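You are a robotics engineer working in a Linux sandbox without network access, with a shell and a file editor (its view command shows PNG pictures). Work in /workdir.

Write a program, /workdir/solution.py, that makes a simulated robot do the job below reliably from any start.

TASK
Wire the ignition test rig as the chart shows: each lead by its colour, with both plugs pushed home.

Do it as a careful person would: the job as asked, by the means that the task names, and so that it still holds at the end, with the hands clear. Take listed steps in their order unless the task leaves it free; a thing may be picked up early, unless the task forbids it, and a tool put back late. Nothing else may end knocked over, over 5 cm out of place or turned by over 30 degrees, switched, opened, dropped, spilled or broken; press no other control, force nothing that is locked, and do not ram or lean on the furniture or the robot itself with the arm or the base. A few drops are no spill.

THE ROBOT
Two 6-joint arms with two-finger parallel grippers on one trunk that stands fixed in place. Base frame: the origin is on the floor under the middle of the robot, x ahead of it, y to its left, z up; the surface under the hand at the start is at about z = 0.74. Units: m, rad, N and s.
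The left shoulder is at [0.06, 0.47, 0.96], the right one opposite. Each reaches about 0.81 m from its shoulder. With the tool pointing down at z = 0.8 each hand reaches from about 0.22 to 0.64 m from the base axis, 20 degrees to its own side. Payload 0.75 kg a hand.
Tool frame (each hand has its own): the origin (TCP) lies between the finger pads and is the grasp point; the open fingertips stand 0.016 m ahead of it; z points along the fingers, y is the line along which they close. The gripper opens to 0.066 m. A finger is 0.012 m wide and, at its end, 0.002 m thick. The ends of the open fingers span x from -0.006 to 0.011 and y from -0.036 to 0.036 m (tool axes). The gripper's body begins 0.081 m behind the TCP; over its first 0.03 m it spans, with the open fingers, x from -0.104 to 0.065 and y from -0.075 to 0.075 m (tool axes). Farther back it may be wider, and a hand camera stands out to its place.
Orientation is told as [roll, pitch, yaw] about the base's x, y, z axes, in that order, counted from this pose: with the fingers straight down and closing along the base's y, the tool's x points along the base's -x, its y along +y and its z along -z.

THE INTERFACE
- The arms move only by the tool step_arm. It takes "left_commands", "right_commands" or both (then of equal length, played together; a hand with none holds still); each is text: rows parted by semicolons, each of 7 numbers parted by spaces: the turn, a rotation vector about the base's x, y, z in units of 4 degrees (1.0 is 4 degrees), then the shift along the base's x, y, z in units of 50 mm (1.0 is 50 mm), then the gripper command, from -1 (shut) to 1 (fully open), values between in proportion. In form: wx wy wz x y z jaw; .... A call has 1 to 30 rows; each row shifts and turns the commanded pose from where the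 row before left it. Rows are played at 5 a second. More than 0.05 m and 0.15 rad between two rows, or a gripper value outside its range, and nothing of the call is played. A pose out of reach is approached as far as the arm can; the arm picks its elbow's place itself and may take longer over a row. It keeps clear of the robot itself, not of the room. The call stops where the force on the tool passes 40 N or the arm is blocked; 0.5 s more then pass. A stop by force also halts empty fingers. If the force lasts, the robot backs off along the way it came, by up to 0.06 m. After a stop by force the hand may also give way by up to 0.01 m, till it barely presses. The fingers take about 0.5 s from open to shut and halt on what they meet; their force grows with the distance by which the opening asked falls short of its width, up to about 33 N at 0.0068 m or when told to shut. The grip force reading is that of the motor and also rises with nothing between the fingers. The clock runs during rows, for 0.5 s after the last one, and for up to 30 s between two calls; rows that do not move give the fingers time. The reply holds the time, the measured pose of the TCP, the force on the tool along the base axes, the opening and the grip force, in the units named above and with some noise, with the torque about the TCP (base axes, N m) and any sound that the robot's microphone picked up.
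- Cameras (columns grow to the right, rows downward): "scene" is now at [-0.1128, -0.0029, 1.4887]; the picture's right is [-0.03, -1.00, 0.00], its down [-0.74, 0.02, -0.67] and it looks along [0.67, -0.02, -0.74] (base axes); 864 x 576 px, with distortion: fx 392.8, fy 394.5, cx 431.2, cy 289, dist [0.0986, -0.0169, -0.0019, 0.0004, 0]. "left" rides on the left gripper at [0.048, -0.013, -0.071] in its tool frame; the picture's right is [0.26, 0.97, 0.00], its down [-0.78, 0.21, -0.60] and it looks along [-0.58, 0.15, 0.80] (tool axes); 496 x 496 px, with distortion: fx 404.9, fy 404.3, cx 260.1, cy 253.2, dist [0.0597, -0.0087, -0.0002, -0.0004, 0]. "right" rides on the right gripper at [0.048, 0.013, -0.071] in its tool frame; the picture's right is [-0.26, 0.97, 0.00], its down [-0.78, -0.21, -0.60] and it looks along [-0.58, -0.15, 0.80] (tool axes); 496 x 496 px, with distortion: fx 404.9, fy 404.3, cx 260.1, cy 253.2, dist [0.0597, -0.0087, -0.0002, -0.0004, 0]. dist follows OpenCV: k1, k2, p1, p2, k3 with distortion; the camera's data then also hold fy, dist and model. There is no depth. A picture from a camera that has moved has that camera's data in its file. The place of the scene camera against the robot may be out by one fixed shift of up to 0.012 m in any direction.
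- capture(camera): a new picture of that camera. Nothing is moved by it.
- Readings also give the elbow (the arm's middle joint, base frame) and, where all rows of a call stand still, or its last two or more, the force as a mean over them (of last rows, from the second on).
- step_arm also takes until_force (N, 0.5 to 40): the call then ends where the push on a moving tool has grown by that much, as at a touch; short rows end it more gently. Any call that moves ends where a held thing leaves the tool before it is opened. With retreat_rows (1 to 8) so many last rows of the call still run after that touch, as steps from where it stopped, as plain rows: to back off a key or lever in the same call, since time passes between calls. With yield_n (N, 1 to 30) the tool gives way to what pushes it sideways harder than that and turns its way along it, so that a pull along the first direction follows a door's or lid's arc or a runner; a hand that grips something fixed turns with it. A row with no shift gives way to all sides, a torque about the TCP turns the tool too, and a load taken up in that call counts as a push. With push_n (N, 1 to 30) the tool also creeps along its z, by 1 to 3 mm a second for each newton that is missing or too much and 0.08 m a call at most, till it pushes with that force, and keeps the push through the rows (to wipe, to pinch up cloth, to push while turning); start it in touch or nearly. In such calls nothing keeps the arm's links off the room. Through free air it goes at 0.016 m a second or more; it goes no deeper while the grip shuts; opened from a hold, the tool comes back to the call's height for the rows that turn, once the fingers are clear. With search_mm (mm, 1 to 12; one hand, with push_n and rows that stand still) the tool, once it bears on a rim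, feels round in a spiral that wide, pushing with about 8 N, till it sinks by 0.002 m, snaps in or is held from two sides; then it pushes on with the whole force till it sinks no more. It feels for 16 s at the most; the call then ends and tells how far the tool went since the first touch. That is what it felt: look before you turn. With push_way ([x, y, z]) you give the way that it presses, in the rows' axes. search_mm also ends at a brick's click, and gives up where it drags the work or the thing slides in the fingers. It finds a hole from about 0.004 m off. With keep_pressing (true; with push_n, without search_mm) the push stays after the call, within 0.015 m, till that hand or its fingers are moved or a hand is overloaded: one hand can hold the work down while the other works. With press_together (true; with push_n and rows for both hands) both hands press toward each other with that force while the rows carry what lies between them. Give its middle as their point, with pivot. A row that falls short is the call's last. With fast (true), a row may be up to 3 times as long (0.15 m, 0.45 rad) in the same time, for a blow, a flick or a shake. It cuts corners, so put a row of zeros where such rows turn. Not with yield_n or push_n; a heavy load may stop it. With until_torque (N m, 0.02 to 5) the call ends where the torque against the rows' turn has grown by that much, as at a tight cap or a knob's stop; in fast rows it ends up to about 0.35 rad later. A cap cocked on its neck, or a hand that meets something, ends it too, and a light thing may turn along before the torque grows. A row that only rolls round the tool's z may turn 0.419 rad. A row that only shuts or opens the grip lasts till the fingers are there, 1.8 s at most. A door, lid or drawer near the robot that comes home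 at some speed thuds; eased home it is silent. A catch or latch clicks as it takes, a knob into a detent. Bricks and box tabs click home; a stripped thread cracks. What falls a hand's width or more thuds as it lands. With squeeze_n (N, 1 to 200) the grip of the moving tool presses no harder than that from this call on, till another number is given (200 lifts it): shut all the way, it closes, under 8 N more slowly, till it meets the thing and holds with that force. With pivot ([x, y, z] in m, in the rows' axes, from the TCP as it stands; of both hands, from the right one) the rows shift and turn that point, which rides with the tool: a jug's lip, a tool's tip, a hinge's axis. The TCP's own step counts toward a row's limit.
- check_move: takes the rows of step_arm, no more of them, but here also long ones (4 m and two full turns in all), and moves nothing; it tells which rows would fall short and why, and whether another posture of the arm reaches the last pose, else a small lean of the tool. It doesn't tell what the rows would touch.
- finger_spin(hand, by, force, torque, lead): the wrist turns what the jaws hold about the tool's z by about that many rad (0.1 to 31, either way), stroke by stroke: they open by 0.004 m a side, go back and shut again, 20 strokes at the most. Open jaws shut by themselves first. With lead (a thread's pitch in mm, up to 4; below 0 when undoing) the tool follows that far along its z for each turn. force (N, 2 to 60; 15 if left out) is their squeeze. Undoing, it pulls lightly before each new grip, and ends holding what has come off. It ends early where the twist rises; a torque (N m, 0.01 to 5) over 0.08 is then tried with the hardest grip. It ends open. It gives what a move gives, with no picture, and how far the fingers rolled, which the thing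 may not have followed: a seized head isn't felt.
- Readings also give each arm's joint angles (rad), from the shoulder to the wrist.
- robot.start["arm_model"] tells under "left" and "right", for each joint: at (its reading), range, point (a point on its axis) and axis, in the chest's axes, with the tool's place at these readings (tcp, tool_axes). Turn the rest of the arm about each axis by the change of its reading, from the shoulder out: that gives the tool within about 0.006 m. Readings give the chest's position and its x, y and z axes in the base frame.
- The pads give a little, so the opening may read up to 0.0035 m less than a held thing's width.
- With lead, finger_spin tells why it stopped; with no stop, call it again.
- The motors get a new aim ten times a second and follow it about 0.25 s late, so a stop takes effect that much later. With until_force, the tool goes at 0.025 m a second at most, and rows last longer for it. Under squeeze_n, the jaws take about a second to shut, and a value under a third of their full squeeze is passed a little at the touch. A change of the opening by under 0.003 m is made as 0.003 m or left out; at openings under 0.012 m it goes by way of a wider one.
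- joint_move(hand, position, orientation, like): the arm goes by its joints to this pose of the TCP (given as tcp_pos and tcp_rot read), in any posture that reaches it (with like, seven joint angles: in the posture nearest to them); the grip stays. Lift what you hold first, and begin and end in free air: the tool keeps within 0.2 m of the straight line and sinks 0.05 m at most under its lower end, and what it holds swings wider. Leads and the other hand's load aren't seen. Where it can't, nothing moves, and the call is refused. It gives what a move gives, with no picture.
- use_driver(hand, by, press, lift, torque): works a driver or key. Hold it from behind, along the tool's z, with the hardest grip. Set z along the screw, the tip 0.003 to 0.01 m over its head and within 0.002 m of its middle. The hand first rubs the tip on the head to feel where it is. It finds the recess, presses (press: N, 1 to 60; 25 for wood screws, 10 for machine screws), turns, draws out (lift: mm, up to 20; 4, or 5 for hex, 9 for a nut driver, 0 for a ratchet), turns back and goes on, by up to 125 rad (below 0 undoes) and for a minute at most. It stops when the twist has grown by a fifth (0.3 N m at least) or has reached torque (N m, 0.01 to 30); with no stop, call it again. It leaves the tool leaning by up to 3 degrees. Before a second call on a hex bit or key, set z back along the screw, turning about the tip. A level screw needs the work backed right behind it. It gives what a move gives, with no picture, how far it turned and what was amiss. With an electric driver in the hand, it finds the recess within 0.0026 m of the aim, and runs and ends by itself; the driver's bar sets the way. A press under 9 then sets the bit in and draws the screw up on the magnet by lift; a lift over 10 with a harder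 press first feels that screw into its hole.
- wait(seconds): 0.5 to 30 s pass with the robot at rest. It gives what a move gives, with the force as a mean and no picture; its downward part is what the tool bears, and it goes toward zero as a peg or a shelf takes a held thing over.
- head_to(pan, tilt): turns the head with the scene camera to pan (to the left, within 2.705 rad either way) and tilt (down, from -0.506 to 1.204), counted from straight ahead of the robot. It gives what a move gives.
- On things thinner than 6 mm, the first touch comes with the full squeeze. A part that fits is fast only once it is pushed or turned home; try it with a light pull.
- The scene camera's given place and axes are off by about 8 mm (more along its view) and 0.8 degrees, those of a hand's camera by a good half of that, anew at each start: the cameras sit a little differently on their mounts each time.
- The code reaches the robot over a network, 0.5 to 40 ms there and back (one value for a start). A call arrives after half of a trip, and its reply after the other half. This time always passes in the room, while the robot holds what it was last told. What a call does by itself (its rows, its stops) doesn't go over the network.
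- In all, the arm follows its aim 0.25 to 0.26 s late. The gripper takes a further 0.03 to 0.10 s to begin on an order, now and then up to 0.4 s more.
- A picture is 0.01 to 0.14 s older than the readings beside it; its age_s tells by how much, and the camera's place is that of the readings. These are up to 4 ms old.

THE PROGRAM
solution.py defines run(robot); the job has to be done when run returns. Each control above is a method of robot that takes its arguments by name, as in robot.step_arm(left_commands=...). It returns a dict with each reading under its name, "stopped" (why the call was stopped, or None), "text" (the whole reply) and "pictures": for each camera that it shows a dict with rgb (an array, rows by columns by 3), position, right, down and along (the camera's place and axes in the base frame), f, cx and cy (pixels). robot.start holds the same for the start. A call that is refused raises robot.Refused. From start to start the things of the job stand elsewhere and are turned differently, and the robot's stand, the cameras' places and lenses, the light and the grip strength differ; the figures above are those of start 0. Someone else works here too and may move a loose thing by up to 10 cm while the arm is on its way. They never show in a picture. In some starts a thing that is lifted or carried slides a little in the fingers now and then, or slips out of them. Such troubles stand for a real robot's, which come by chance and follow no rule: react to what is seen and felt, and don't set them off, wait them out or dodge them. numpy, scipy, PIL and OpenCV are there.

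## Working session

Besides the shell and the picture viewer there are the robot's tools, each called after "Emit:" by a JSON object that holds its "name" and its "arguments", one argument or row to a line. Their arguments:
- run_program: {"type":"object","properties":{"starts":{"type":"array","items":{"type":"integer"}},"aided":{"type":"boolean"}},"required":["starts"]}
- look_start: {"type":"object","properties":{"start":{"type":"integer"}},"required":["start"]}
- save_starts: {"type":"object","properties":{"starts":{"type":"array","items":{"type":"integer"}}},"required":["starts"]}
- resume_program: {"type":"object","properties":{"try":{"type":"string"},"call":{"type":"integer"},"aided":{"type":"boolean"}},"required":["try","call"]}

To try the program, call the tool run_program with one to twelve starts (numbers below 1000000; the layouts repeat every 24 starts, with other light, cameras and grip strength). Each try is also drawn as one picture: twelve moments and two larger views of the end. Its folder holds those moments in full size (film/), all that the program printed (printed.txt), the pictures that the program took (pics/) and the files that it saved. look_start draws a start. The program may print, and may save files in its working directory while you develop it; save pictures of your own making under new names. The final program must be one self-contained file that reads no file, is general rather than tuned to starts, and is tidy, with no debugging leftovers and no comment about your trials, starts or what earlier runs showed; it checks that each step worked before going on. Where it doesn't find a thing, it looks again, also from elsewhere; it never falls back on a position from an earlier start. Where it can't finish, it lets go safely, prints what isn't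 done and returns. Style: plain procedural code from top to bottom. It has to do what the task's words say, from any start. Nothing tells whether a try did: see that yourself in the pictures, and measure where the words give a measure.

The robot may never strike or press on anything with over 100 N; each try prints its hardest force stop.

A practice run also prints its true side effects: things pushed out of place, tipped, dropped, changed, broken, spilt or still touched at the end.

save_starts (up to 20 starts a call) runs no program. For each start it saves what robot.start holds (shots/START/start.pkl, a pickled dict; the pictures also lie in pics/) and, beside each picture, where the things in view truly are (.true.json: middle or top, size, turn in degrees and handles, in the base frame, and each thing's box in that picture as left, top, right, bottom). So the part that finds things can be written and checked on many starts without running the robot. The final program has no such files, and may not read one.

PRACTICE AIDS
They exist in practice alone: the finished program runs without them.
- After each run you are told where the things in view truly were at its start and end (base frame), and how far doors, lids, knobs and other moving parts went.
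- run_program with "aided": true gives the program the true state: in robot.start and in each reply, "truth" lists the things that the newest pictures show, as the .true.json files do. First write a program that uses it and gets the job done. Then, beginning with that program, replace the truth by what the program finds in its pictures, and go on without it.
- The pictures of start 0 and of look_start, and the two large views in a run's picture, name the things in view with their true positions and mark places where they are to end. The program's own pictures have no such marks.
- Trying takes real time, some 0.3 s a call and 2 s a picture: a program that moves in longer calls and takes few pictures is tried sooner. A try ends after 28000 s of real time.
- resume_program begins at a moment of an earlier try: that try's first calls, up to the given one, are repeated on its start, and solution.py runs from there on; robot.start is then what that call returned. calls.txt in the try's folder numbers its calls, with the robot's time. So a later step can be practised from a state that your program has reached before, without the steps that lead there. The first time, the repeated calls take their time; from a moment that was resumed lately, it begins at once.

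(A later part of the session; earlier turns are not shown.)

View /workdir/dev/mA.png

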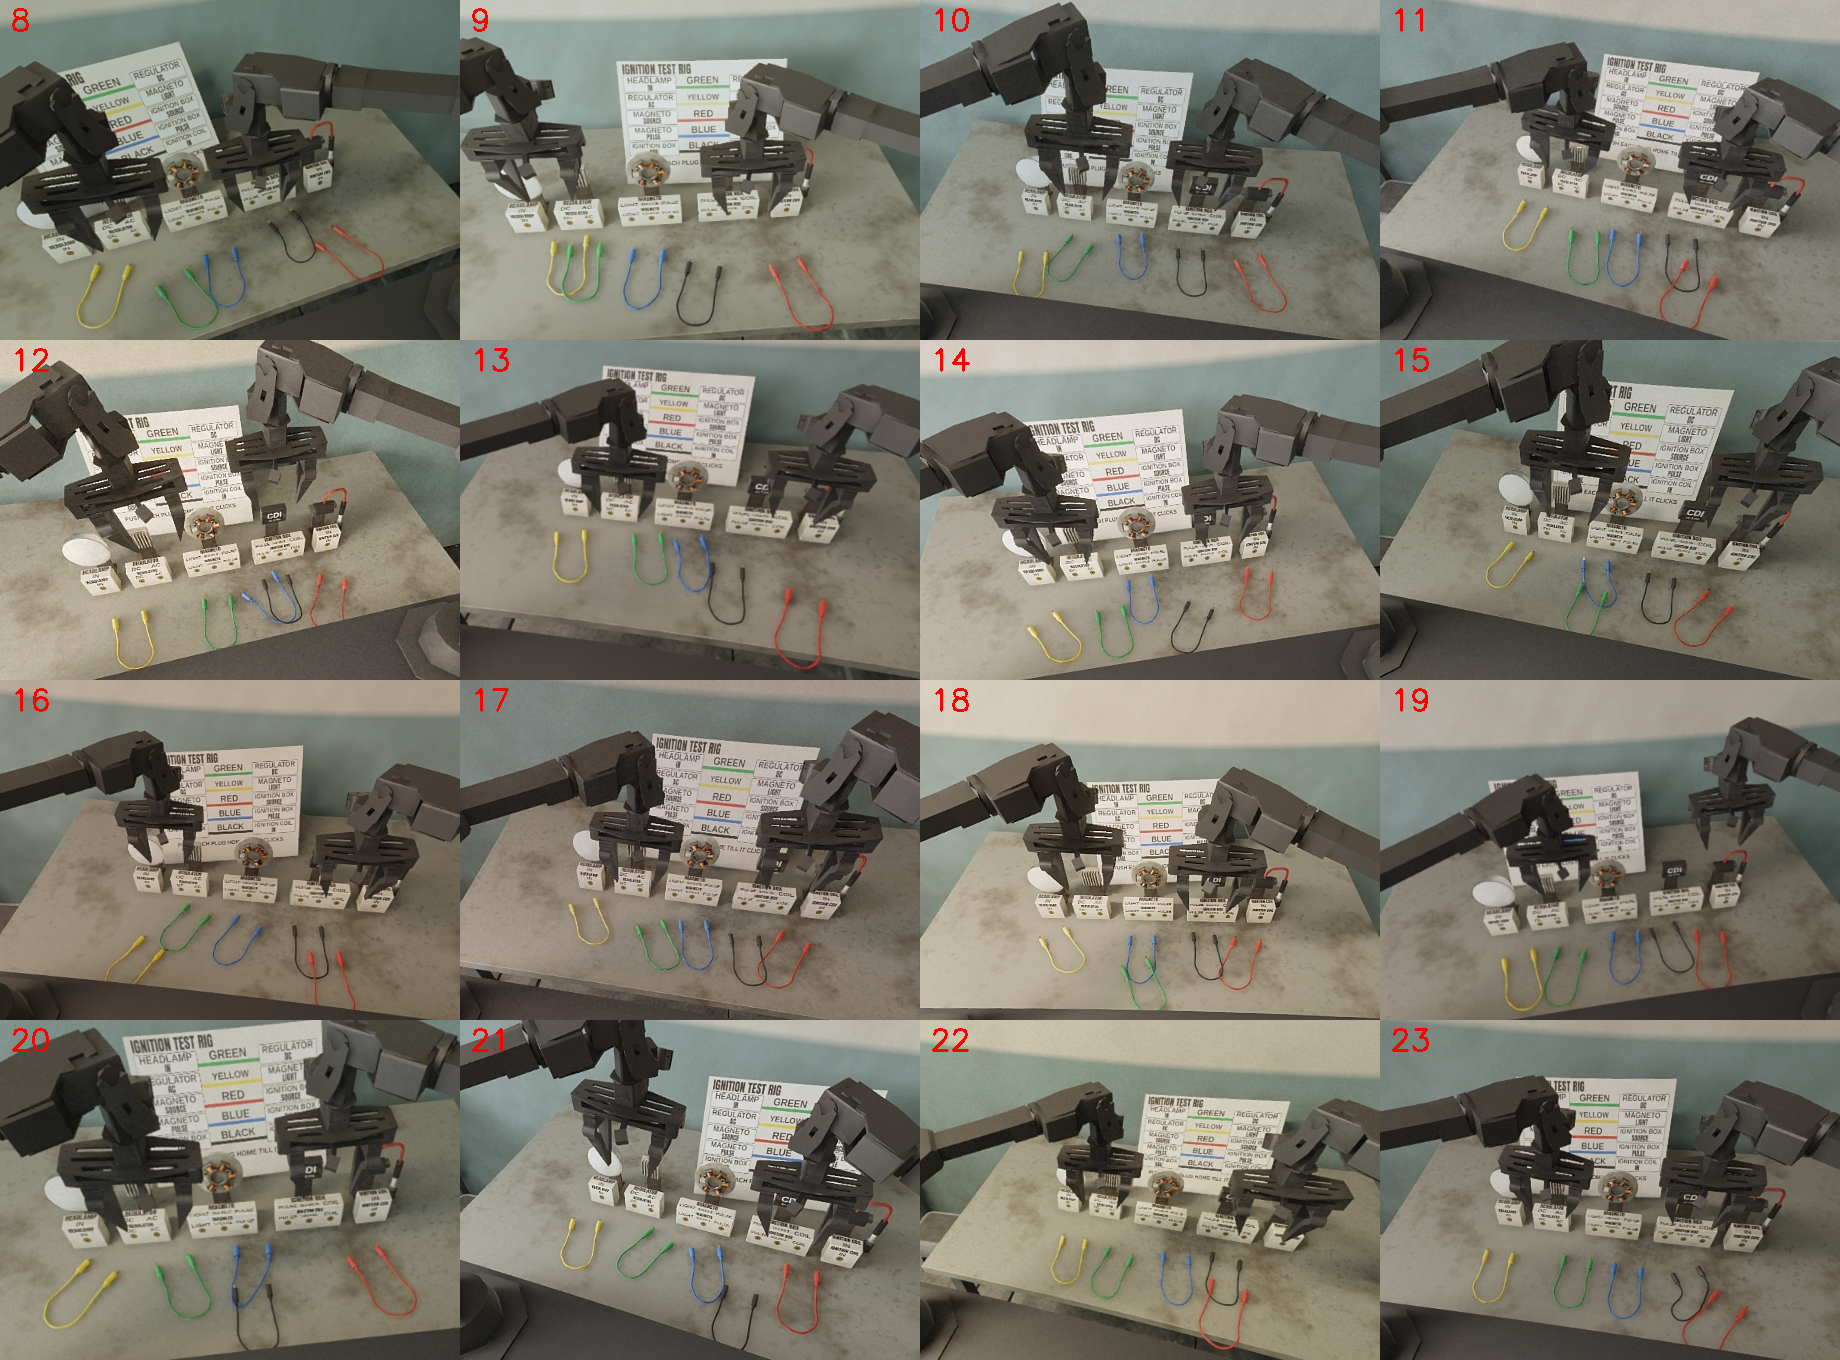

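```bash
cd /workdir; cat > solution.py <<'E'
import numpy as np, pickle, os
from scipy.spatial.transform import Rotation as Rot
R0=np.diag([-1.,1,-1])
def run(robot):
    st={'r':robot.start}
    print(os.getcwd(), [m for m in dir(robot) if not m.startswith('_')])
    def pose(h):
        r=st['r']; return np.array(r[h+'_tcp_pos']), Rot.from_euler('xyz',r[h+'_tcp_rot'])
    def move(h,p,rpy,jaw=1,**k):
        p0,r0=pose(h)
        dr=(Rot.from_euler('xyz',rpy)*r0.inv()).as_rotvec(); dp=np.array(p)-p0
        n=max(1,int(np.ceil(max(np.linalg.norm(dp)/0.04,np.linalg.norm(dr)/0.12))))
        row=' '.join('%.4f'%v for v in list(dr/n/np.radians(4))+list(dp/n/0.05)+[jaw])
        r=robot.step_arm(**{h+'_commands':';'.join([row]*n)},**k)
        st['r']=r
        print(h,'want',p,rpy,'got',r[h+'_tcp_pos'],r[h+'_tcp_rot'],r[h+'_force'],r['stopped'],r['time_s'],list(r.get('pictures',{})))
        return r
    r=move('left',[0.3,0.45,1.0],[0,0,0]); print(r['text'])
    move('right',[0.3,-0.45,1.0],[0,0,0])
    r=robot.head_to(pan=0,tilt=0.85); print(r['text'])
    r=robot.capture(camera='scene'); print(r['text'], r.keys()); print(r.get('truth'))
    for y in (0.3,0.15,0.0):
        move('left',[0.42,y,0.85],[0,0,0]); robot.capture(camera='left')
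    for y in (0.0,0.15,0.3):
        move('left',[0.46,y,0.80],[0,-0.4,0]); robot.capture(camera='left')
    for i in range(3):
        move('left',[0.46,y,0.80],[0,-0.4,0])
    for i in range(3):
        r=robot.step_arm(left_commands='0 0 0 0 0 0 1'); print(r['left_tcp_pos'],r['left_tcp_rot'])
    for i in range(8):
        r=robot.step_arm(left_commands='0 0 0 0 0 0.02 1'); print(r['left_tcp_pos'],r['left_tcp_rot'],r['left_force'])
    for i in range(8):
        r=robot.step_arm(left_commands='0 0 0 0 0.02 0 1'); print(r['left_tcp_pos'],r['left_tcp_rot'],r['left_force'])
    st['r']=r
    move('left',[0.3,0.45,1.0],[0,0,0])
    for y in (-0.3,-0.15,0.0):
        move('right',[0.42,y,0.85],[0,0,0]); robot.capture(camera='right')
    print(robot.check_move(right_commands='0 -8 0 2 0 -1 1')['text'])
E
```

```text
(no output)
```

Emit:
{"name": "run_program", "arguments": {
  "starts": [0],
  "aided": true
}}

```text
start 0: the program ran to its end; ended at 37 s after 46 calls; force stops 0; side effects: none; picture: runs/004_start0/film.png
truly, at the start (base frame, m): green test lead middle [0.317, 0.142, 0.743]; green bullet plug middle [0.39, 0.201, 0.746], turned -74.0 degrees; green bullet plug middle [0.409, 0.133, 0.746], turned -74.0 degrees; yellow test lead middle [0.284, 0.265, 0.743]; yellow bullet plug middle [0.36, 0.32, 0.746], turned -76.0 degrees; yellow bullet plug middle [0.376, 0.252, 0.746], turned -76.0 degrees; red test lead middle [0.319, -0.268, 0.743]; red bullet plug middle [0.4, -0.205, 0.746], turned -72.0 degrees; red bullet plug middle [0.422, -0.272, 0.746], turned -72.0 degrees; blue test lead middle [0.35, 0.032, 0.743]; blue bullet plug middle [0.424, 0.089, 0.746], turned -74.0 degrees; blue bullet plug middle [0.443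, 0.021, 0.746], turned -74.0 degrees; black test lead middle [0.299, -0.087, 0.743]; black bullet plug middle [0.382, -0.046, 0.746], turned -86.0 degrees; black bullet plug middle [0.387, -0.116, 0.746], turned -86.0 degrees
truly, at the end (base frame, m): green test lead middle [0.317, 0.142, 0.743]; green bullet plug middle [0.39, 0.201, 0.746], turned -74.0 degrees; green bullet plug middle [0.409, 0.133, 0.746], turned -74.0 degrees; yellow test lead middle [0.284, 0.265, 0.743]; yellow bullet plug middle [0.36, 0.32, 0.746], turned -76.0 degrees; yellow bullet plug middle [0.376, 0.252, 0.746], turned -76.0 degrees; red test lead middle [0.319, -0.268, 0.743]; red bullet plug middle [0.4, -0.205, 0.746], turned -72.0 degrees; red bullet plug middle [0.422, -0.272, 0.746], turned -72.0 degrees; blue test lead middle [0.35, 0.032, 0.743]; blue bullet plug middle [0.424, 0.089, 0.746], turned -74.0 degrees; blue bullet plug middle [0.443, 0.021, 0.746], turned -74.0 degrees; black test lead middle [0.299, -0.087, 0.743]; black bullet plug middle [0.382, -0.046, 0.746], turned -86.0 degrees; black bullet plug middle [0.387, -0.116, 0.746], turned -86.0 degrees; wiring chart middle [0.776, 0.085, 0.873], turned -88.0 degrees
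0.004, -0.003] [-8.7, 11.4, 0.0] None 10.0 []
left want [0.46, 0.0, 0.8] [0, -0.4, 0] got [0.4581, 0.0064, 0.7858] [0.021, -0.375, -0.005] [11.4, -17.7, -4.1] None 11.3 []
left want [0.46, 0.15, 0.8] [0, -0.4, 0] got [0.4612, 0.1474, 0.8077] [-0.012, -0.409, 0.002] [9.3, -9.3, -4.7] None 12.8 []
left want [0.46, 0.3, 0.8] [0, -0.4, 0] got [0.4604, 0.299, 0.8048] [-0.014, -0.405, 0.009] [7.8, -4.9, -5.8] None 14.1 []
left want [0.46, 0.3, 0.8] [0, -0.4, 0] got [0.46, 0.2995, 0.8048] [-0.009, -0.405, 0.0] [2.1, -0.9, -1.4] None 14.8 []
left want [0.46, 0.3, 0.8] [0, -0.4, 0] got [0.4596, 0.3004, 0.8026] [-0.004, -0.403, 0.0] [-4.3, 3.0, 2.1] None 15.6 []
left want [0.46, 0.3, 0.8] [0, -0.4, 0] got [0.4584, 0.2999, 0.7992] [0.004, -0.396, -0.002] [-6.3, 3.1, 3.2] None 16.3 []
[0.4586, 0.2999, 0.7993] [0.005, -0.398, -0.002]
[0.4587, 0.2998, 0.7993] [0.004, -0.398, -0.002]
[0.4588, 0.2997, 0.7994] [0.004, -0.398, -0.002]
[0.4588, 0.2998, 0.7993] [0.005, -0.398, -0.002] [-3.5, 1.6, 0.6]
[0.4585, 0.3, 0.7992] [0.005, -0.396, -0.002] [-1.9, 2.2, -0.7]
[0.4581, 0.3001, 0.7991] [0.007, -0.392, -0.003] [-2.7, 1.6, -0.4]
[0.4579, 0.3002, 0.799] [0.007, -0.392, -0.003] [-1.8, 1.3, -2.0]
[0.4575, 0.3004, 0.7991] [0.009, -0.389, -0.003] [-1.2, 0.2, -2.4]
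[0.457, 0.3007, 0.7989] [0.01, -0.386, -0.002] [-2.0, 1.3, -3.9]
[0.457, 0.3007, 0.799] [0.01, -0.386, -0.002] [0.2, 1.2, -4.9]
[0.4566, 0.3009, 0.799] [0.012, -0.384, -0.003] [1.3, -1.0, -5.5]
[0.4567, 0.3009, 0.7991] [0.012, -0.384, -0.005] [3.1, -2.1, -5.4]
[0.4567, 0.3008, 0.7992] [0.014, -0.384, -0.007] [5.1, -2.9, -5.8]
[0.4573, 0.3022, 0.7993] [0.014, -0.383, -0.007] [3.6, -2.1, -5.8]
[0.4574, 0.3022, 0.8] [0.012, -0.384, -0.008] [4.6, -3.0, -6.2]
[0.4576, 0.3031, 0.8001] [0.014, -0.384, -0.007] [6.4, -3.9, -6.0]
[0.4583, 0.3048, 0.8009] [0.012, -0.386, -0.007] [7.1, -4.9, -5.2]
[0.4582, 0.305, 0.801] [0.012, -0.386, -0.007] [7.7, -4.5, -6.3]
[0.4586, 0.3063, 0.8008] [0.012, -0.386, -0.007] [7.2, -4.8, -5.7]
left want [0.3, 0.45, 1.0] [0, 0, 0] got [0.3031, 0.4495, 1.002] [-0.008, -0.006, 0.007] [0.2, 0.0, -4.7] None 31.9 []
right want [0.42, -0.3, 0.85] [0, 0, 0] got [0.4154, -0.303, 0.8474] [-0.005, 0.007, 0.004] [-6.1, -3.5, 1.6] None 33.8 []
right want [0.42, -0.15, 0.85] [0, 0, 0] got [0.4194, -0.1496, 0.8498] [-0.005, -0.004, 0.002] [-7.5, -7.2, 0.4] None 35.1 []
right want [0.42, 0.0, 0.85] [0, 0, 0] got [0.4238, -0.0005, 0.8485] [-0.007, -0.002, 0.0] [-10.8, -11.8, 0.4] None 36.5 []
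every row is in reach
```

```bash
cd /workdir; ls runs/004_start0 runs/004_start0/*/; cut -c1-400 runs/004_start0/printed.txt | head -80; head -20 runs/004_start0/calls.txt
```

```text
runs/004_start0:
calls.txt
film
film.png
pics
printed.txt
solution.py

runs/004_start0/film/:
00_0s.png
01_5s.png
02_5s.png
03_5s.png
04_11s.png
05_17s.png
06_17s.png
07_23s.png
08_28s.png
09_34s.png
10_34s.png
11_37s.png

runs/004_start0/pics/:
000_left.json
000_left.png
000_right.json
000_right.png
000_scene.json
000_scene.png
005_scene.json
005_scene.png
007_left.json
007_left.png
009_left.json
009_left.png
011_left.json
011_left.png
014_left.json
014_left.png
016_left.json
016_left.png
018_left.json
018_left.png
047_right.json
047_right.png
049_right.json
049_right.png
051_right.json
051_right.png
/workdir/runs/004_start0 ['Refused', 'start']
left want [0.3, 0.45, 1.0] [0, 0, 0] got [0.2996, 0.4503, 1.0047] [-0.009, 0.009, 0.0] [7.4, -1.3, 2.3] None 2.4 []
time_s: 2.4
left_tcp_pos: [0.2996, 0.4503, 1.0047]
left_tcp_rot: [-0.009, 0.009, 0.0]
left_force: [7.4, -1.3, 2.3]
left_torque: [0.08, 0.17, -0.02]
left_width: 0.0661
left_grasp_force: 0.0
left_joint angles: [0.073, -0.368, 0.0, 2.131, 0.01, 1.389, 0.072]
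left_elbow: [0.0079, 0.4739, 1.2609]
right_tcp_pos: [0.3723, -0.1882, 1.0231]
right_tcp_rot: [-0.009, 0.009, -0.002]
right_force: [2.4, 2.7, 2.8]
right_torque: [-0.23, 0.12, 0.0]
right_width: 0.0661
right_grasp_force: 0.0
right_joint angles: [0.735, 0.22, 0.0, 1.407, 0.0, 1.527, 0.735]
right_elbow: [0.1521, -0.3869, 1.2399]
left joints allow a turn about the tool's z of: [2.967, -2.967]
chest position: [0.0, -0.0001, 0.9601]
chest axes: [[1.0, 0.0, 0.0], [0.0, 1.0, 0.0], [0.0, 0.0, 1.0]]
head pan, tilt: [-0.031, 0.831]
right want [0.3, -0.45, 1.0] [0, 0, 0] got [0.3015, -0.4495, 1.0042] [0.007, 0.004, -0.002] [7.2, 1.3, 3.5] None 4.3 []
time_s: 5.3
left_tcp_pos: [0.2991, 0.4507, 1.0044]
left_tcp_rot: [-0.01, 0.009, -0.002]
left_force: [7.2, -1.3, 2.0]
left_torque: [0.07, 0.15, -0.02]
left_width: 0.0661
left_grasp_force: 0.1
left_joint angles: [0.072, -0.37, 0.0, 2.133, 0.012, 1.388, 0.068]
left_elbow: [0.007, 0.4741, 1.261]
right_tcp_pos: [0.3008, -0.4494, 1.0041]
right_tcp_rot: [0.009, 0.004, 0.0]
right_force: [6.3, 1.3, 2.7]
right_torque: [-0.08, 0.19, -0.01]
right_width: 0.0661
right_grasp_force: 0.0
right_joint angles: [0.079, -0.368, 0.0, 2.131, 0.009, 1.382, 0.075]
right_elbow: [0.0079, -0.474, 1.261]
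chest position: [0.0, -0.0001, 0.9601]
chest axes: [[1.0, 0.0, 0.0], [0.0, 1.0, 0.0], [0.0, 0.0, 1.0]]
head pan, tilt: [0.0, 0.85]
taken dict_keys(['stopped', 'text', 'taken', 'truth', 'pictures'])
[{'name': 'green test lead', 'centre': [0.317, 0.142, 0.743], 'corners': [[0.271, 0.152, 0.742], [0.29, 0.102, 0.742], [0.387, 0.127, 0.746], [0.368, 0.194, 0.746]], 'top_z': 0.746}, {'name': 'green bullet plug', 'centre': [0.39, 0.201, 0.746], 'size': [0.012, 0.012, 0.05], 'yaw': -74.0, 'tilt': 90, 'foot_top_z': [0.74, 0.752]}, {'name': 'green bullet plug', 'centre': [0.409, 0.133, 0.746], 'size'
left want [0.42, 0.3, 0.85] [0, 0, 0] got [0.4152, 0.3031, 0.848] [-0.004, 0.002, -0.002] [-7.3, 4.1, 1.6] None 7.2 []
left want [0.42, 0.15, 0.85] [0, 0, 0] got [0.4197, 0.149, 0.8456] [0.005, -0.007, 0.002] [-8.9, 7.4, 0.4] None 8.6 []
left want [0.42, 0.0, 0.85] [0, 0, 0] got [0.4242, -0.0016, 0.8488] [0.009, -0.004, -0.003] [-8.7, 11.4, 0.0] None 10.0 []
left want [0.46, 0.0, 0.8] [0, -0.4, 0] got [0.4581, 0.0064, 0.7858] [0.021, -0.375, -0.005] [11.4, -17.7, -4.1] None 11.3 []
left want [0.46, 0.15, 0.8] [0, -0.4, 0] got [0.4612, 0.1474, 0.8077] [-0.012, -0.409, 0.002] [9.3, -9.3, -4.7] None 12.8 []
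left want [0.46, 0.3, 0.8] [0, -0.4, 0] got [0.4604, 0.299, 0.8048] [-0.014, -0.405, 0.009] [7.8, -4.9, -5.8] None 14.1 []
left want [0.46, 0.3, 0.8] [0, -0.4, 0] got [0.46, 0.2995, 0.8048] [-0.009, -0.405, 0.0] [2.1, -0.9, -1.4] None 14.8 []
left want [0.46, 0.3, 0.8] [0, -0.4, 0] got [0.4596, 0.3004, 0.8026] [-0.004, -0.403, 0.0] [-4.3, 3.0, 2.1] None 15.6 []
left want [0.46, 0.3, 0.8] [0, -0.4, 0] got [0.4584, 0.2999, 0.7992] [0.004, -0.396, -0.002] [-6.3, 3.1, 3.2] None 16.3 []
[0.4586, 0.2999, 0.7993] [0.005, -0.398, -0.002]
[0.4587, 0.2998, 0.7993] [0.004, -0.398, -0.002]
[0.4588, 0.2997, 0.7994] [0.004, -0.398, -0.002]
[0.4588, 0.2998, 0.7993] [0.005, -0.398, -0.002] [-3.5, 1.6, 0.6]
[0.4585, 0.3, 0.7992] [0.005, -0.396, -0.002] [-1.9, 2.2, -0.7]
[0.4581, 0.3001, 0.7991] [0.007, -0.392, -0.003] [-2.7, 1.6, -0.4]
[0.4579, 0.3002, 0.799] [0.007, -0.392, -0.003] [-1.8, 1.3, -2.0]
[0.4575, 0.3004, 0.7991] [0.009, -0.389, -0.003] [-1.2, 0.2, -2.4]
[0.457, 0.3007, 0.7989] [0.01, -0.386, -0.002] [-2.0, 1.3, -3.9]
[0.457, 0.3007, 0.799] [0.01, -0.386, -0.002] [0.2, 1.2, -4.9]
[0.4566, 0.3009, 0.799] [0.012, -0.384, -0.003] [1.3, -1.0, -5.5]
[0.4567, 0.3009, 0.7991] [0.012, -0.384, -0.005] [3.1, -2.1, -5.4]
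[0.4567, 0.3008, 0.7992] [0.014, -0.384, -0.007] [5.1, -2.9, -5.8]
[0.4573, 0.3022, 0.7993] [0.014, -0.383, -0.007] [3.6, -2.1, -5.8]
[0.4574, 0.3022, 0.8] [0.012, -0.384, -0.008] [4.6, -3.0, -6.2]
[0.4576, 0.3031, 0.8001] [0.014, -0.384, -0.007] [6.4, -3.9, -6.0]
[0.4583, 0.3048, 0.8009] [0.012, -0.386, -0.007] [7.1, -4.9, -5.2]
[0.4582, 0.305, 0.801] [0.012, -0.386, -0.007] [7.7, -4.5, -6.3]
[0.4586, 0.3063, 0.8008] [0.012, -0.386, -0.007] [7.2, -4.8, -5.7]
left want [0.3, 0.45, 1.0] [0, 0, 0] got [0.3031, 0.4495, 1.002] [-0.008, -0.006, 0.007] [0.2, 0.0, -4.7] None 31.9 []
right want [0.42, -0.3, 0.85] [0, 0, 0] got [0.4154, -0.303, 0.8474] [-0.005, 0.007, 0.004] [-6.1, -3.5, 1.6] None 33.8 []
right want [0.42, -0.15, 0.85] [0, 0, 0] got [0.4194, -0.1496, 0.8498] [-0.005, -0.004, 0.002] [-7.5, -7.2, 0.4] None 35.1 []
right want [0.42, 0.0, 0.85] [0, 0, 0] got [0.4238, -0.0005, 0.8485] [-0.007, -0.002, 0.0] [-10.8, -11.8, 0.4] None 36.5 []
every row is in reach
1 2.4 s step_arm
2 4.3 s step_arm
3 5.3 s head_to
4 5.3 s capture
5 7.2 s step_arm
6 7.3 s capture
7 8.6 s step_arm
8 8.6 s capture
9 10.0 s step_arm
10 10.0 s capture
11 11.3 s step_arm
12 11.3 s capture
13 12.8 s step_arm
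14 12.8 s capture
15 14.1 s step_arm
16 14.1 s capture
17 14.8 s step_arm
18 15.6 s step_arm
19 16.3 s step_arm
20 17.0 s step_arm
```

View /workdir/runs/004_start0/film.png

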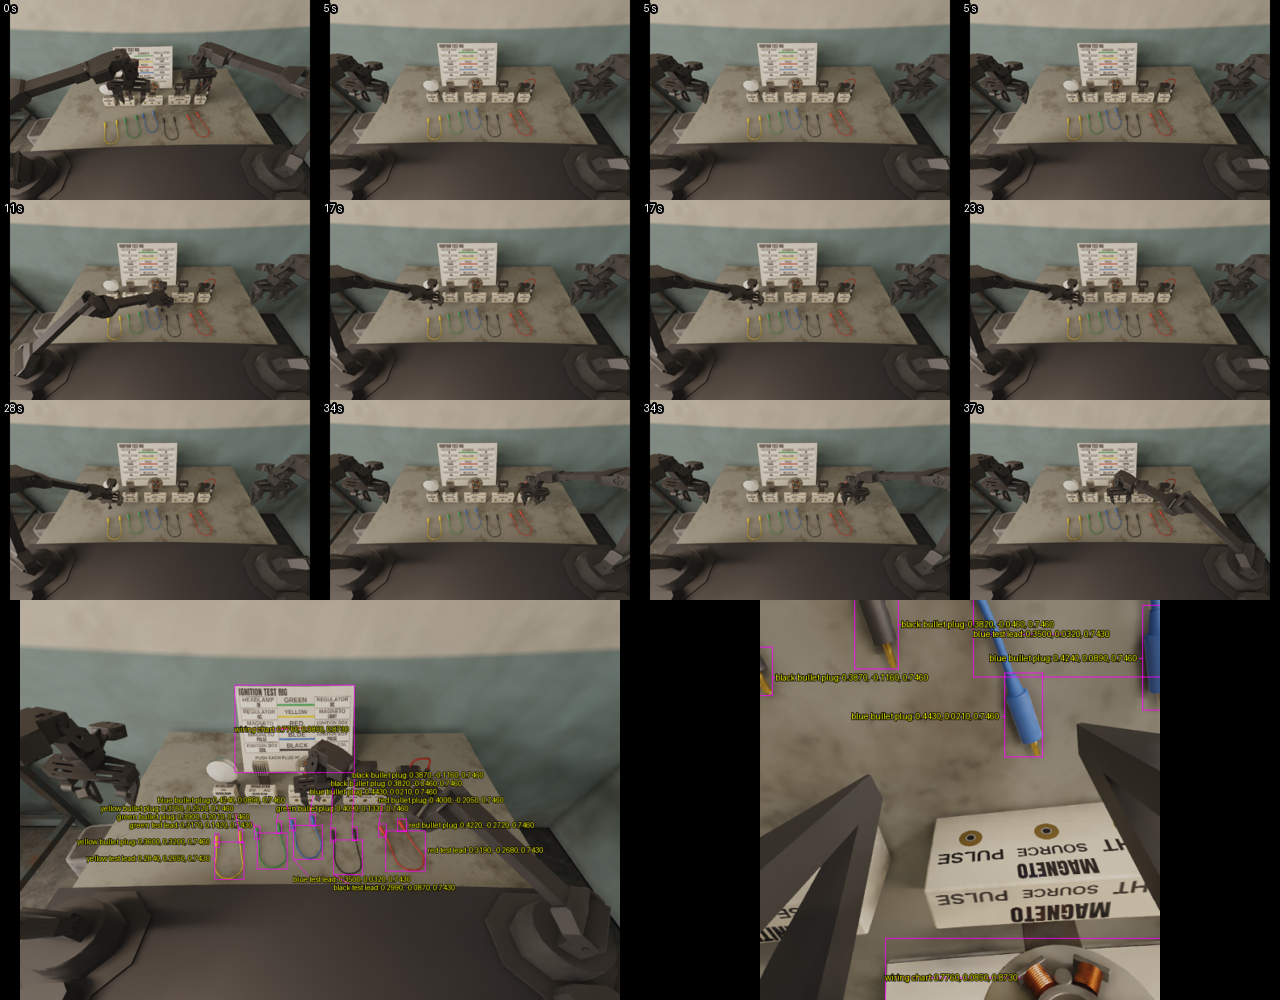

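```bash
cd /workdir; cat > dev/mm.py <<'E'
import sys,cv2,numpy as np,os,glob
# usage: mm.py out cols scale files...
out,cols,sc=sys.argv[1],int(sys.argv[2]),float(sys.argv[3])
ims=[]
for f in sys.argv[4:]:
    im=cv2.imread(f)
    if ('left' in os.path.basename(f) or 'right' in os.path.basename(f)) and im.shape[0]==im.shape[1]: im=im[::-1,::-1].copy()
    im=cv2.resize(im,None,fx=sc,fy=sc,interpolation=cv2.INTER_AREA if sc<1 else cv2.INTER_CUBIC)
    cv2.putText(im,os.path.basename(f)[:-4],(4,14),0,0.5,(0,255,255),1)
    ims.append(im)
H=max(i.shape[0] for i in ims);W=max(i.shape[1] for i in ims)
rows=-(-len(ims)//cols)
o=np.zeros((rows*H,cols*W,3),np.uint8)
for k,i in enumerate(ims): o[k//cols*H:k//cols*H+i.shape[0],k%cols*W:k%cols*W+i.shape[1]]=i
cv2.imwrite(out,o)
E
cd runs/004_start0/pics; python3 /workdir/dev/mm.py /workdir/dev/a.png 3 1 007_left.png 009_left.png 011_left.png 014_left.png 016_left.png 018_left.png 047_right.png 049_right.png 051_right.png; python3 -c "
import cv2
i=cv2.imread('005_scene.png')[110:430,220:620]
cv2.imwrite('/workdir/dev/b.png',cv2.resize(i,None,fx=3.5,fy=3.5,interpolation=cv2.INTER_CUBIC))"
```

```text
(no output)
```

View /workdir/dev/a.png

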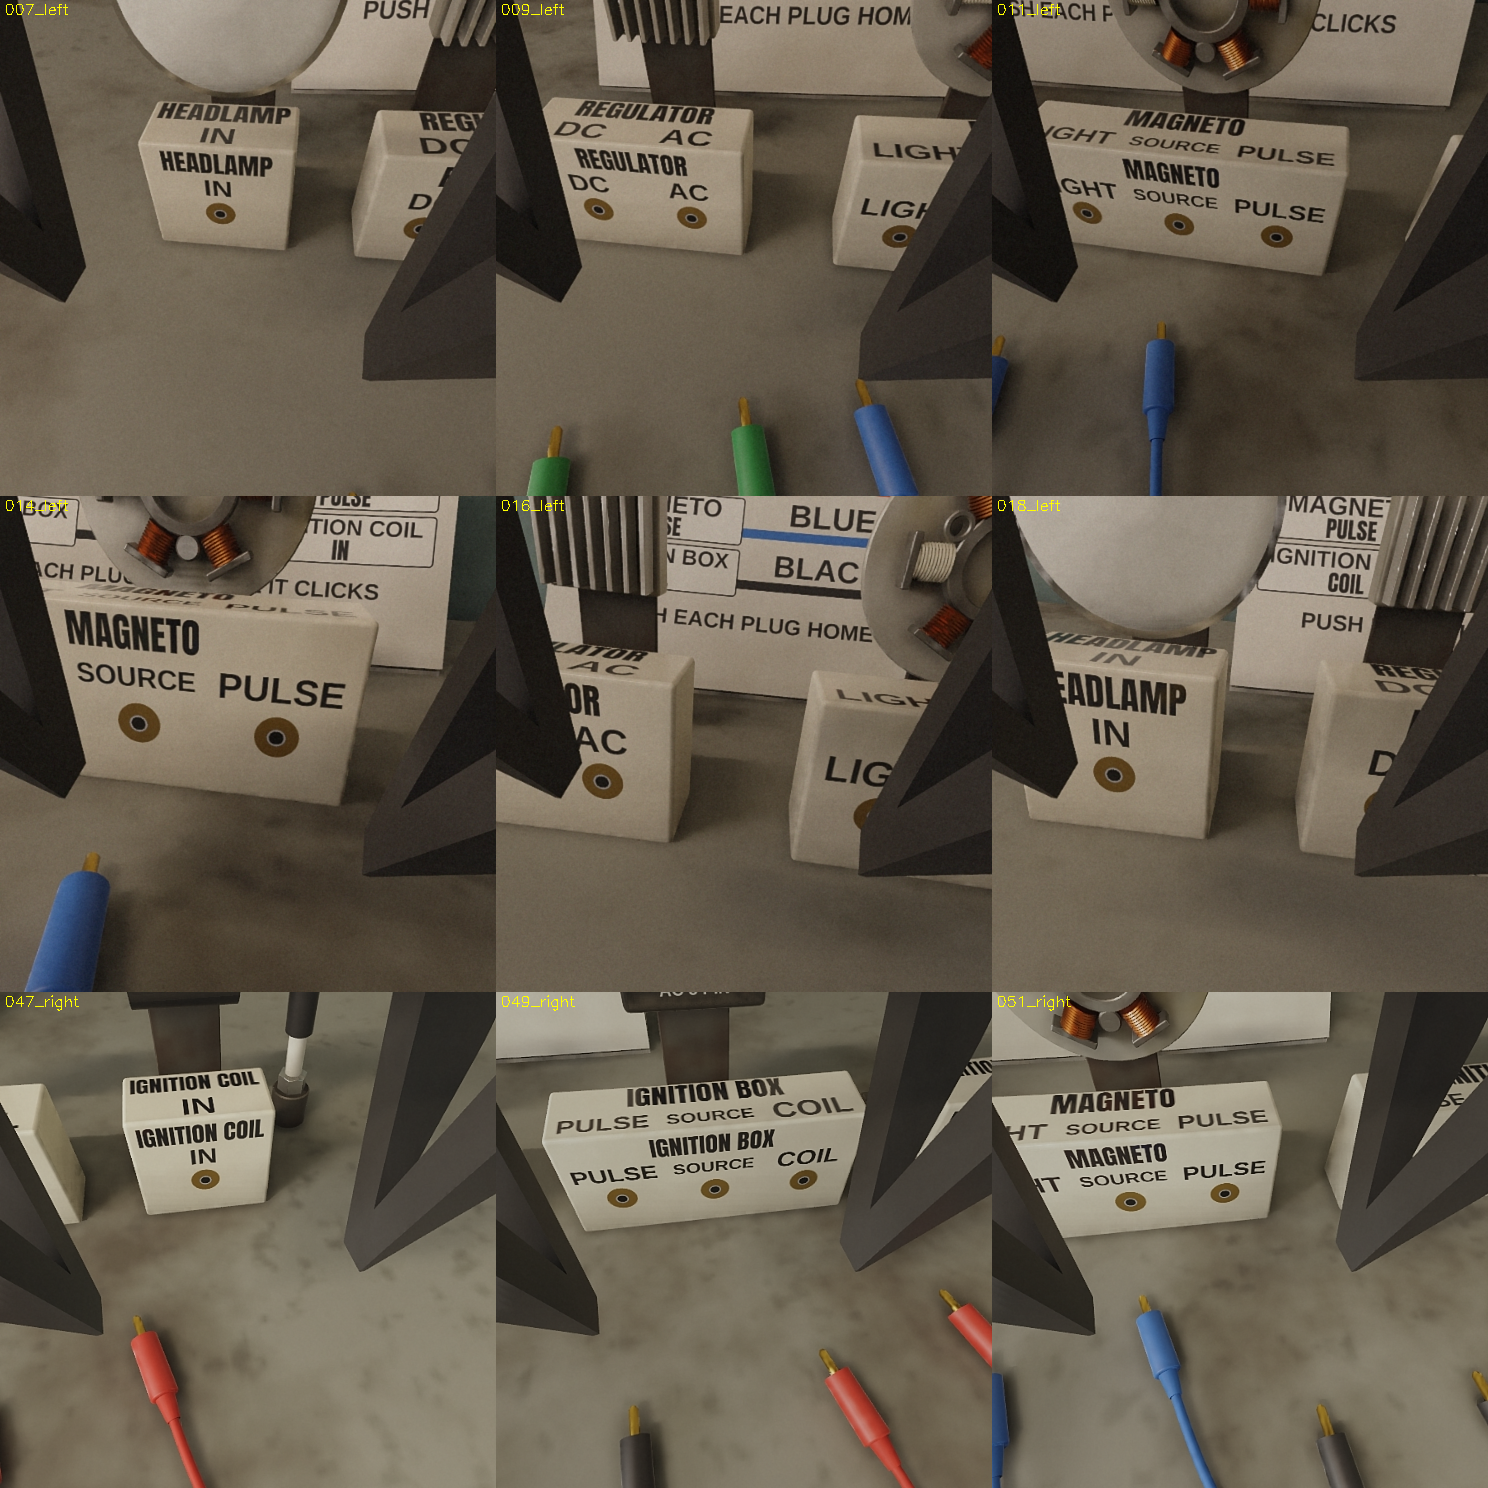

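View /workdir/dev/b.png

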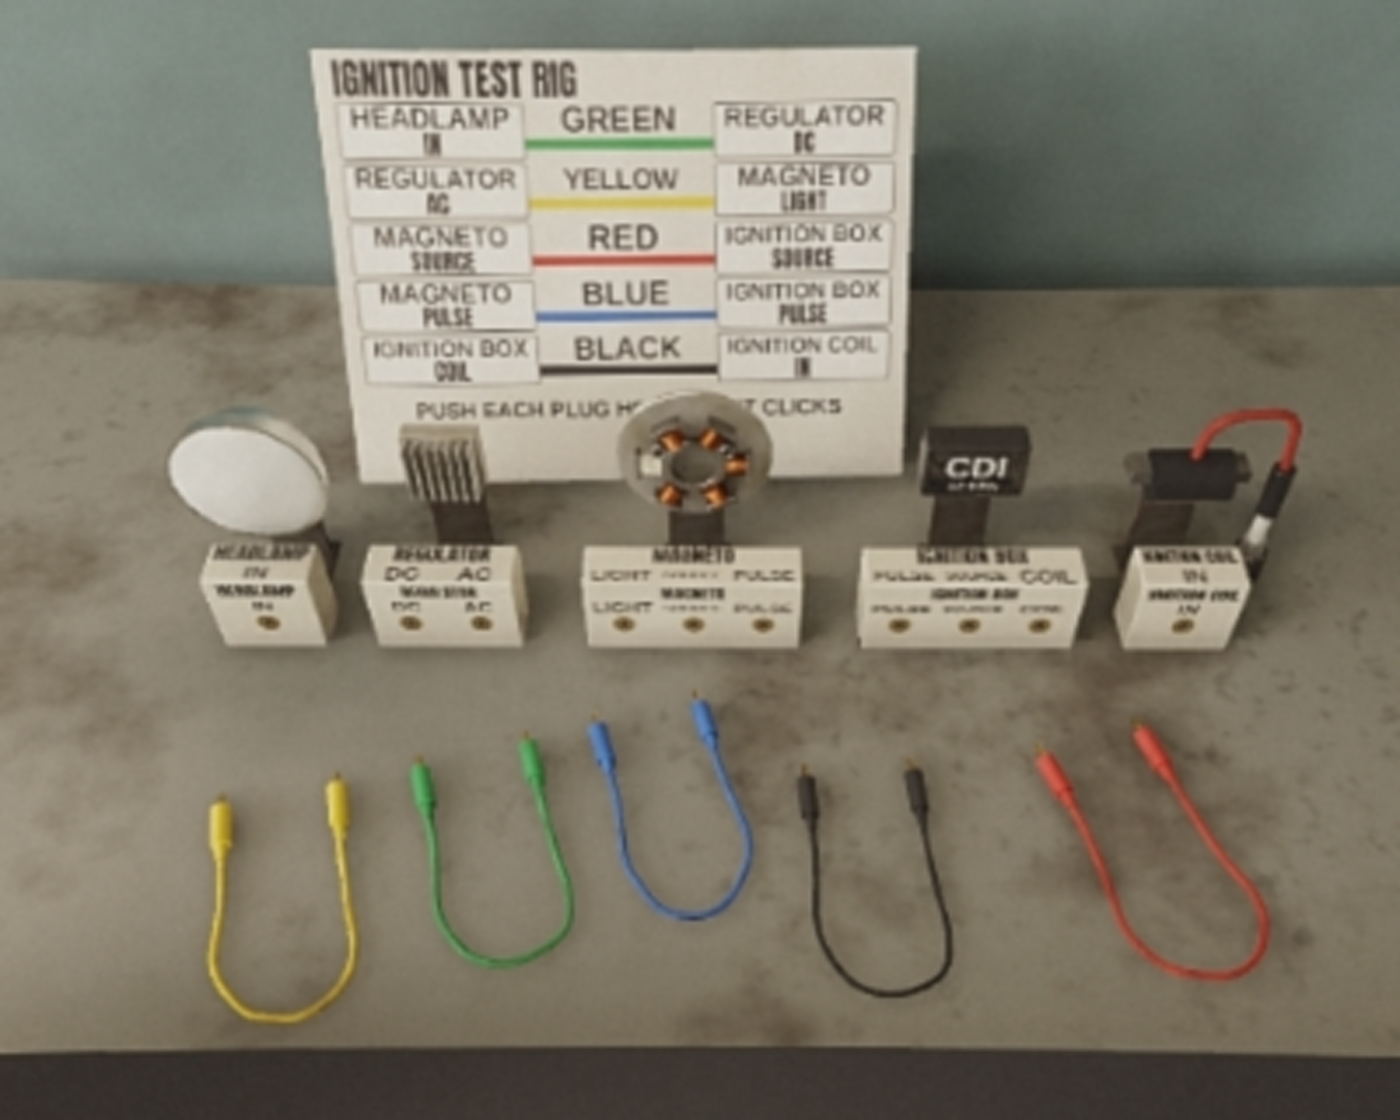

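```bash
cd /workdir; cat > dev/cam.py <<'E'
import numpy as np, cv2, json
def load(f):
    d=json.load(open(f[:-4]+'.json')); d={k:(np.array(v) if isinstance(v,list) else v) for k,v in d.items()}
    d['rgb']=cv2.imread(f)[:,:,::-1].copy(); return d
def K(c): return np.array([[c['f'],0,c['cx']],[0,c['fy'],c['cy']],[0,0,1.]])
def ax(c): return np.array([c['right'],c['down'],c['along']])
def ray(c,uv):
    n=cv2.undistortPoints(np.array(uv,float).reshape(-1,1,2),K(c),np.array(c['dist'],float)).reshape(-1,2)
    d=np.c_[n,np.ones(len(n))]@ax(c); return d/np.linalg.norm(d,axis=1)[:,None]
def proj(c,P):
    q=(np.array(P,float).reshape(-1,3)-c['position'])@ax(c).T
    return cv2.projectPoints(q,np.zeros(3),np.zeros(3),K(c),np.array(c['dist'],float))[0].reshape(-1,2)
def onz(c,uv,z):
    d=ray(c,uv); return c['position']+d*((z-c['position'][2])/d[:,2])[:,None]
def tri(obs):
    A=np.zeros((3,3));b=np.zeros(3)
    for c,uv in obs:
        d=ray(c,uv)[0];M=np.eye(3)-np.outer(d,d);A+=M;b+=M@c['position']
    return np.linalg.solve(A,b)
E
cat > dev/t1.py <<'E'
from cam import *
np.set_printoptions(precision=4,suppress=True)
P='../runs/004_start0/pics/'
s=load(P+'005_scene.png')
uv=np.array([[268,622],[411,623],[482,623],[624,624],[694,624],[763,625],[899,625],[969,625],[1039,625],[1183,625]])/3.5+[220,110]-0.36
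for z in (0.76,0.77): print(onz(s,uv,z))
print(onz(s,np.array([[226,644],[327,646],[588,646],[799,646]])/3.5+[220,110],0.74))
print(onz(s,np.array([[220,828],[337,802],[1147,748]])/3.5+[220,110],0.746))
f=lambda u,v:(495-u,495-v)
a=load(P+'011_left.png');b=load(P+'014_left.png');c=load(P+'051_right.png')
print(tri([(a,f(1276-992,237)),(b,f(276,737-496))]),tri([(a,f(1178-992,224)),(b,f(138,722-496))]))
print(tri([(a,f(1276-992,237)),(s,uv[5])]),tri([(c,f(1224-992,1193-992)),(s,uv[5])]))
print(onz(a,[f(1325-992,275),f(1161-992,321),f(1161-992,342),f(1158-992,408),f(1157-992,438)],0.746))
print(onz(c,[f(1268-992,1217-992),f(1143-992,1296-992)],0.746))
E
cd dev; python3 t1.py
```

```text
[[ 0.5289  0.3296  0.76  ]
 [ 0.528   0.2309  0.76  ]
 [ 0.5281  0.1815  0.76  ]
 [ 0.5272  0.0818  0.76  ]
 [ 0.5272  0.0325  0.76  ]
 [ 0.5262 -0.0162  0.76  ]
 [ 0.5261 -0.1118  0.76  ]
 [ 0.5261 -0.1609  0.76  ]
 [ 0.526  -0.2096  0.76  ]
 [ 0.5258 -0.3089  0.76  ]]
[[ 0.52    0.3251  0.77  ]
 [ 0.5192  0.2277  0.77  ]
 [ 0.5193  0.179   0.77  ]
 [ 0.5184  0.0806  0.77  ]
 [ 0.5184  0.032   0.77  ]
 [ 0.5174 -0.016   0.77  ]
 [ 0.5173 -0.1103  0.77  ]
 [ 0.5173 -0.1586  0.77  ]
 [ 0.5172 -0.2067  0.77  ]
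 [ 0.517  -0.3047  0.77  ]]
[[ 0.5247  0.3619  0.74  ]
 [ 0.5228  0.2916  0.74  ]
 [ 0.5228  0.1075  0.74  ]
 [ 0.5227 -0.043   0.74  ]]
[[ 0.3683  0.3256  0.746 ]
 [ 0.3871  0.2571  0.746 ]
 [ 0.4294 -0.2693  0.746 ]]
[ 0.4934 -0.0028  0.7704] [0.4907 0.0427 0.7682]
[ 0.3541 -0.014   0.9522] [ 0.485  -0.0153  0.802 ]
[[ 0.4952 -0.0334  0.746 ]
 [ 0.4506  0.0378  0.746 ]
 [ 0.4409  0.0342  0.746 ]
 [ 0.4141  0.0254  0.746 ]
 [ 0.4037  0.0218  0.746 ]]
[[ 0.5071 -0.0471  0.746 ]
 [ 0.4756  0.0263  0.746 ]]
```

```bash
cd /workdir; cat > dev/kin.py <<'E'
import numpy as np
from scipy.spatial.transform import Rotation as Rot
R0=np.diag([-1.,1,-1])
IDX=[0,1,3,4,5,6]
def fk(m,q,chest=np.array([0,0,0.96])):
    R=np.eye(3);t=np.zeros(3);P=[];A=[]
    for k,j in enumerate(IDX):
        p=np.array(m['point'][j]);a=np.array(m['axis'][j]);a=a/np.linalg.norm(a)
        P.append(R@p+t);A.append(R@a)
        Q=Rot.from_rotvec(a*(q[k]-m['at'][j])).as_matrix()
        t=t+R@(p-Q@p);R=R@Q
    x=R@np.array(m['tcp'])+t
    T=R@Rot.from_matrix(np.array(m['tool_axes']).T).as_matrix()
    J=np.array([np.r_[np.cross(a,x-p),a] for p,a in zip(P,A)]).T
    return x+chest,T,J
def ik(m,q,p,T):
    q=np.array(q,float)
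    for i in range(50):
        x,R,J=fk(m,q)
        e=np.r_[p-x,Rot.from_matrix(T@R.T).as_rotvec()]
        if np.abs(e).max()<1e-6: break
        d=np.linalg.solve(J,e); q+=d*min(1,0.3/np.abs(d).max())
    return q
E
cat dev/kin.py > solution.py; cat >> solution.py <<'E'
import pickle
def run(robot):
    st={'r':robot.start}; log=[]
    M=robot.start['arm_model']
    def pose(h):
        r=st['r']; return np.array(r[h+'_tcp_pos']), Rot.from_euler('xyz',r[h+'_tcp_rot']).as_matrix()@R0
    def joints(h): return np.array(st['r'][h+'_joint angles'])[IDX]
    cmd={h:pose(h) for h in ('left','right')}
    def go(h,p,T,tag='',**k):
        p0,r0=cmd[h]
        dr=Rot.from_matrix(T@r0.T).as_rotvec(); dp=np.array(p)-p0
        n=max(1,int(np.ceil(max(np.linalg.norm(dp)/0.04,np.linalg.norm(dr)/0.12))))
        row=' '.join('%.5f'%v for v in list(dr/n/np.radians(4))+list(dp/n/0.05)+[1])
        r=robot.step_arm(**{h+'_commands':';'.join([row]*n)},**k)
        st['r']=r; cmd[h]=(np.array(p),T)
        log.append((tag,h,cmd[h],{k:v for k,v in r.items() if k not in('pictures','truth')}))
    ori=lambda *a: Rot.from_euler('xyz',a).as_matrix()@R0
    go('right',[0.3,-0.45,1.0],ori(0,0,0))
    go('left',[0.40,0.1,0.85],ori(0,-0.3,0))
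    q0=ik(M['left'],joints('left'),*cmd['left'])
    for j in range(6):
        s=0.004 if j<3 else 0.006
        for d in list(range(1,13))+list(range(11,-13,-1))+list(range(-11,1)):
            q=q0.copy();q[j]+=d*s
            go('left',*fk(M['left'],q)[:2],tag='j%d'%j)
    go('left',[0.35,0.05,1.0],ori(0,0,-np.pi/2)); robot.head_to(pan=0,tilt=0.8); robot.capture(camera='scene')
    go('right',[0.2,-0.15,1.0],ori(0,-1.0,0.9)); robot.capture(camera='right')
    go('left',[0.35,0.05,1.0],ori(0,0,-0.6));robot.capture(camera='right')
    pickle.dump((M,log),open('log.pkl','wb'))
E
```

```text
(no output)
```

Emit:
{"name": "run_program", "arguments": {
  "starts": [0]
}}

```text
start 0: the program ran to its end; ended at 220 s after 297 calls; force stops 0; side effects: none; picture: runs/005_start0/film.png
truly, at the start (base frame, m): green test lead middle [0.317, 0.142, 0.743]; green bullet plug middle [0.39, 0.201, 0.746], turned -74.0 degrees; green bullet plug middle [0.409, 0.133, 0.746], turned -74.0 degrees; yellow test lead middle [0.284, 0.265, 0.743]; yellow bullet plug middle [0.36, 0.32, 0.746], turned -76.0 degrees; yellow bullet plug middle [0.376, 0.252, 0.746], turned -76.0 degrees; red test lead middle [0.319, -0.268, 0.743]; red bullet plug middle [0.4, -0.205, 0.746], turned -72.0 degrees; red bullet plug middle [0.422, -0.272, 0.746], turned -72.0 degrees; blue test lead middle [0.35, 0.032, 0.743]; blue bullet plug middle [0.424, 0.089, 0.746], turned -74.0 degrees; blue bullet plug middle [0.443, 0.021, 0.746], turned -74.0 degrees; black test lead middle [0.299, -0.087, 0.743]; black bullet plug middle [0.382, -0.046, 0.746], turned -86.0 degrees; black bullet plug middle [0.387, -0.116, 0.746], turned -86.0 degrees
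truly, at the end (base frame, m): green test lead middle [0.317, 0.142, 0.743]; green bullet plug middle [0.39, 0.201, 0.746], turned -74.0 degrees; green bullet plug middle [0.409, 0.133, 0.746], turned -74.0 degrees; yellow test lead middle [0.284, 0.265, 0.743]; yellow bullet plug middle [0.36, 0.32, 0.746], turned -76.0 degrees; yellow bullet plug middle [0.376, 0.252, 0.746], turned -76.0 degrees; red test lead middle [0.319, -0.268, 0.743]; red bullet plug middle [0.4, -0.205, 0.746], turned -72.0 degrees; blue test lead middle [0.35, 0.032, 0.743]; blue bullet plug middle [0.424, 0.089, 0.746], turned -74.0 degrees; blue bullet plug middle [0.443, 0.021, 0.746], turned -74.0 degrees; black test lead middle [0.299, -0.087, 0.743]; black bullet plug middle [0.382, -0.046, 0.746], turned -86.0 degrees; black bullet plug middle [0.387, -0.116, 0.746], turned -86.0 degrees
```

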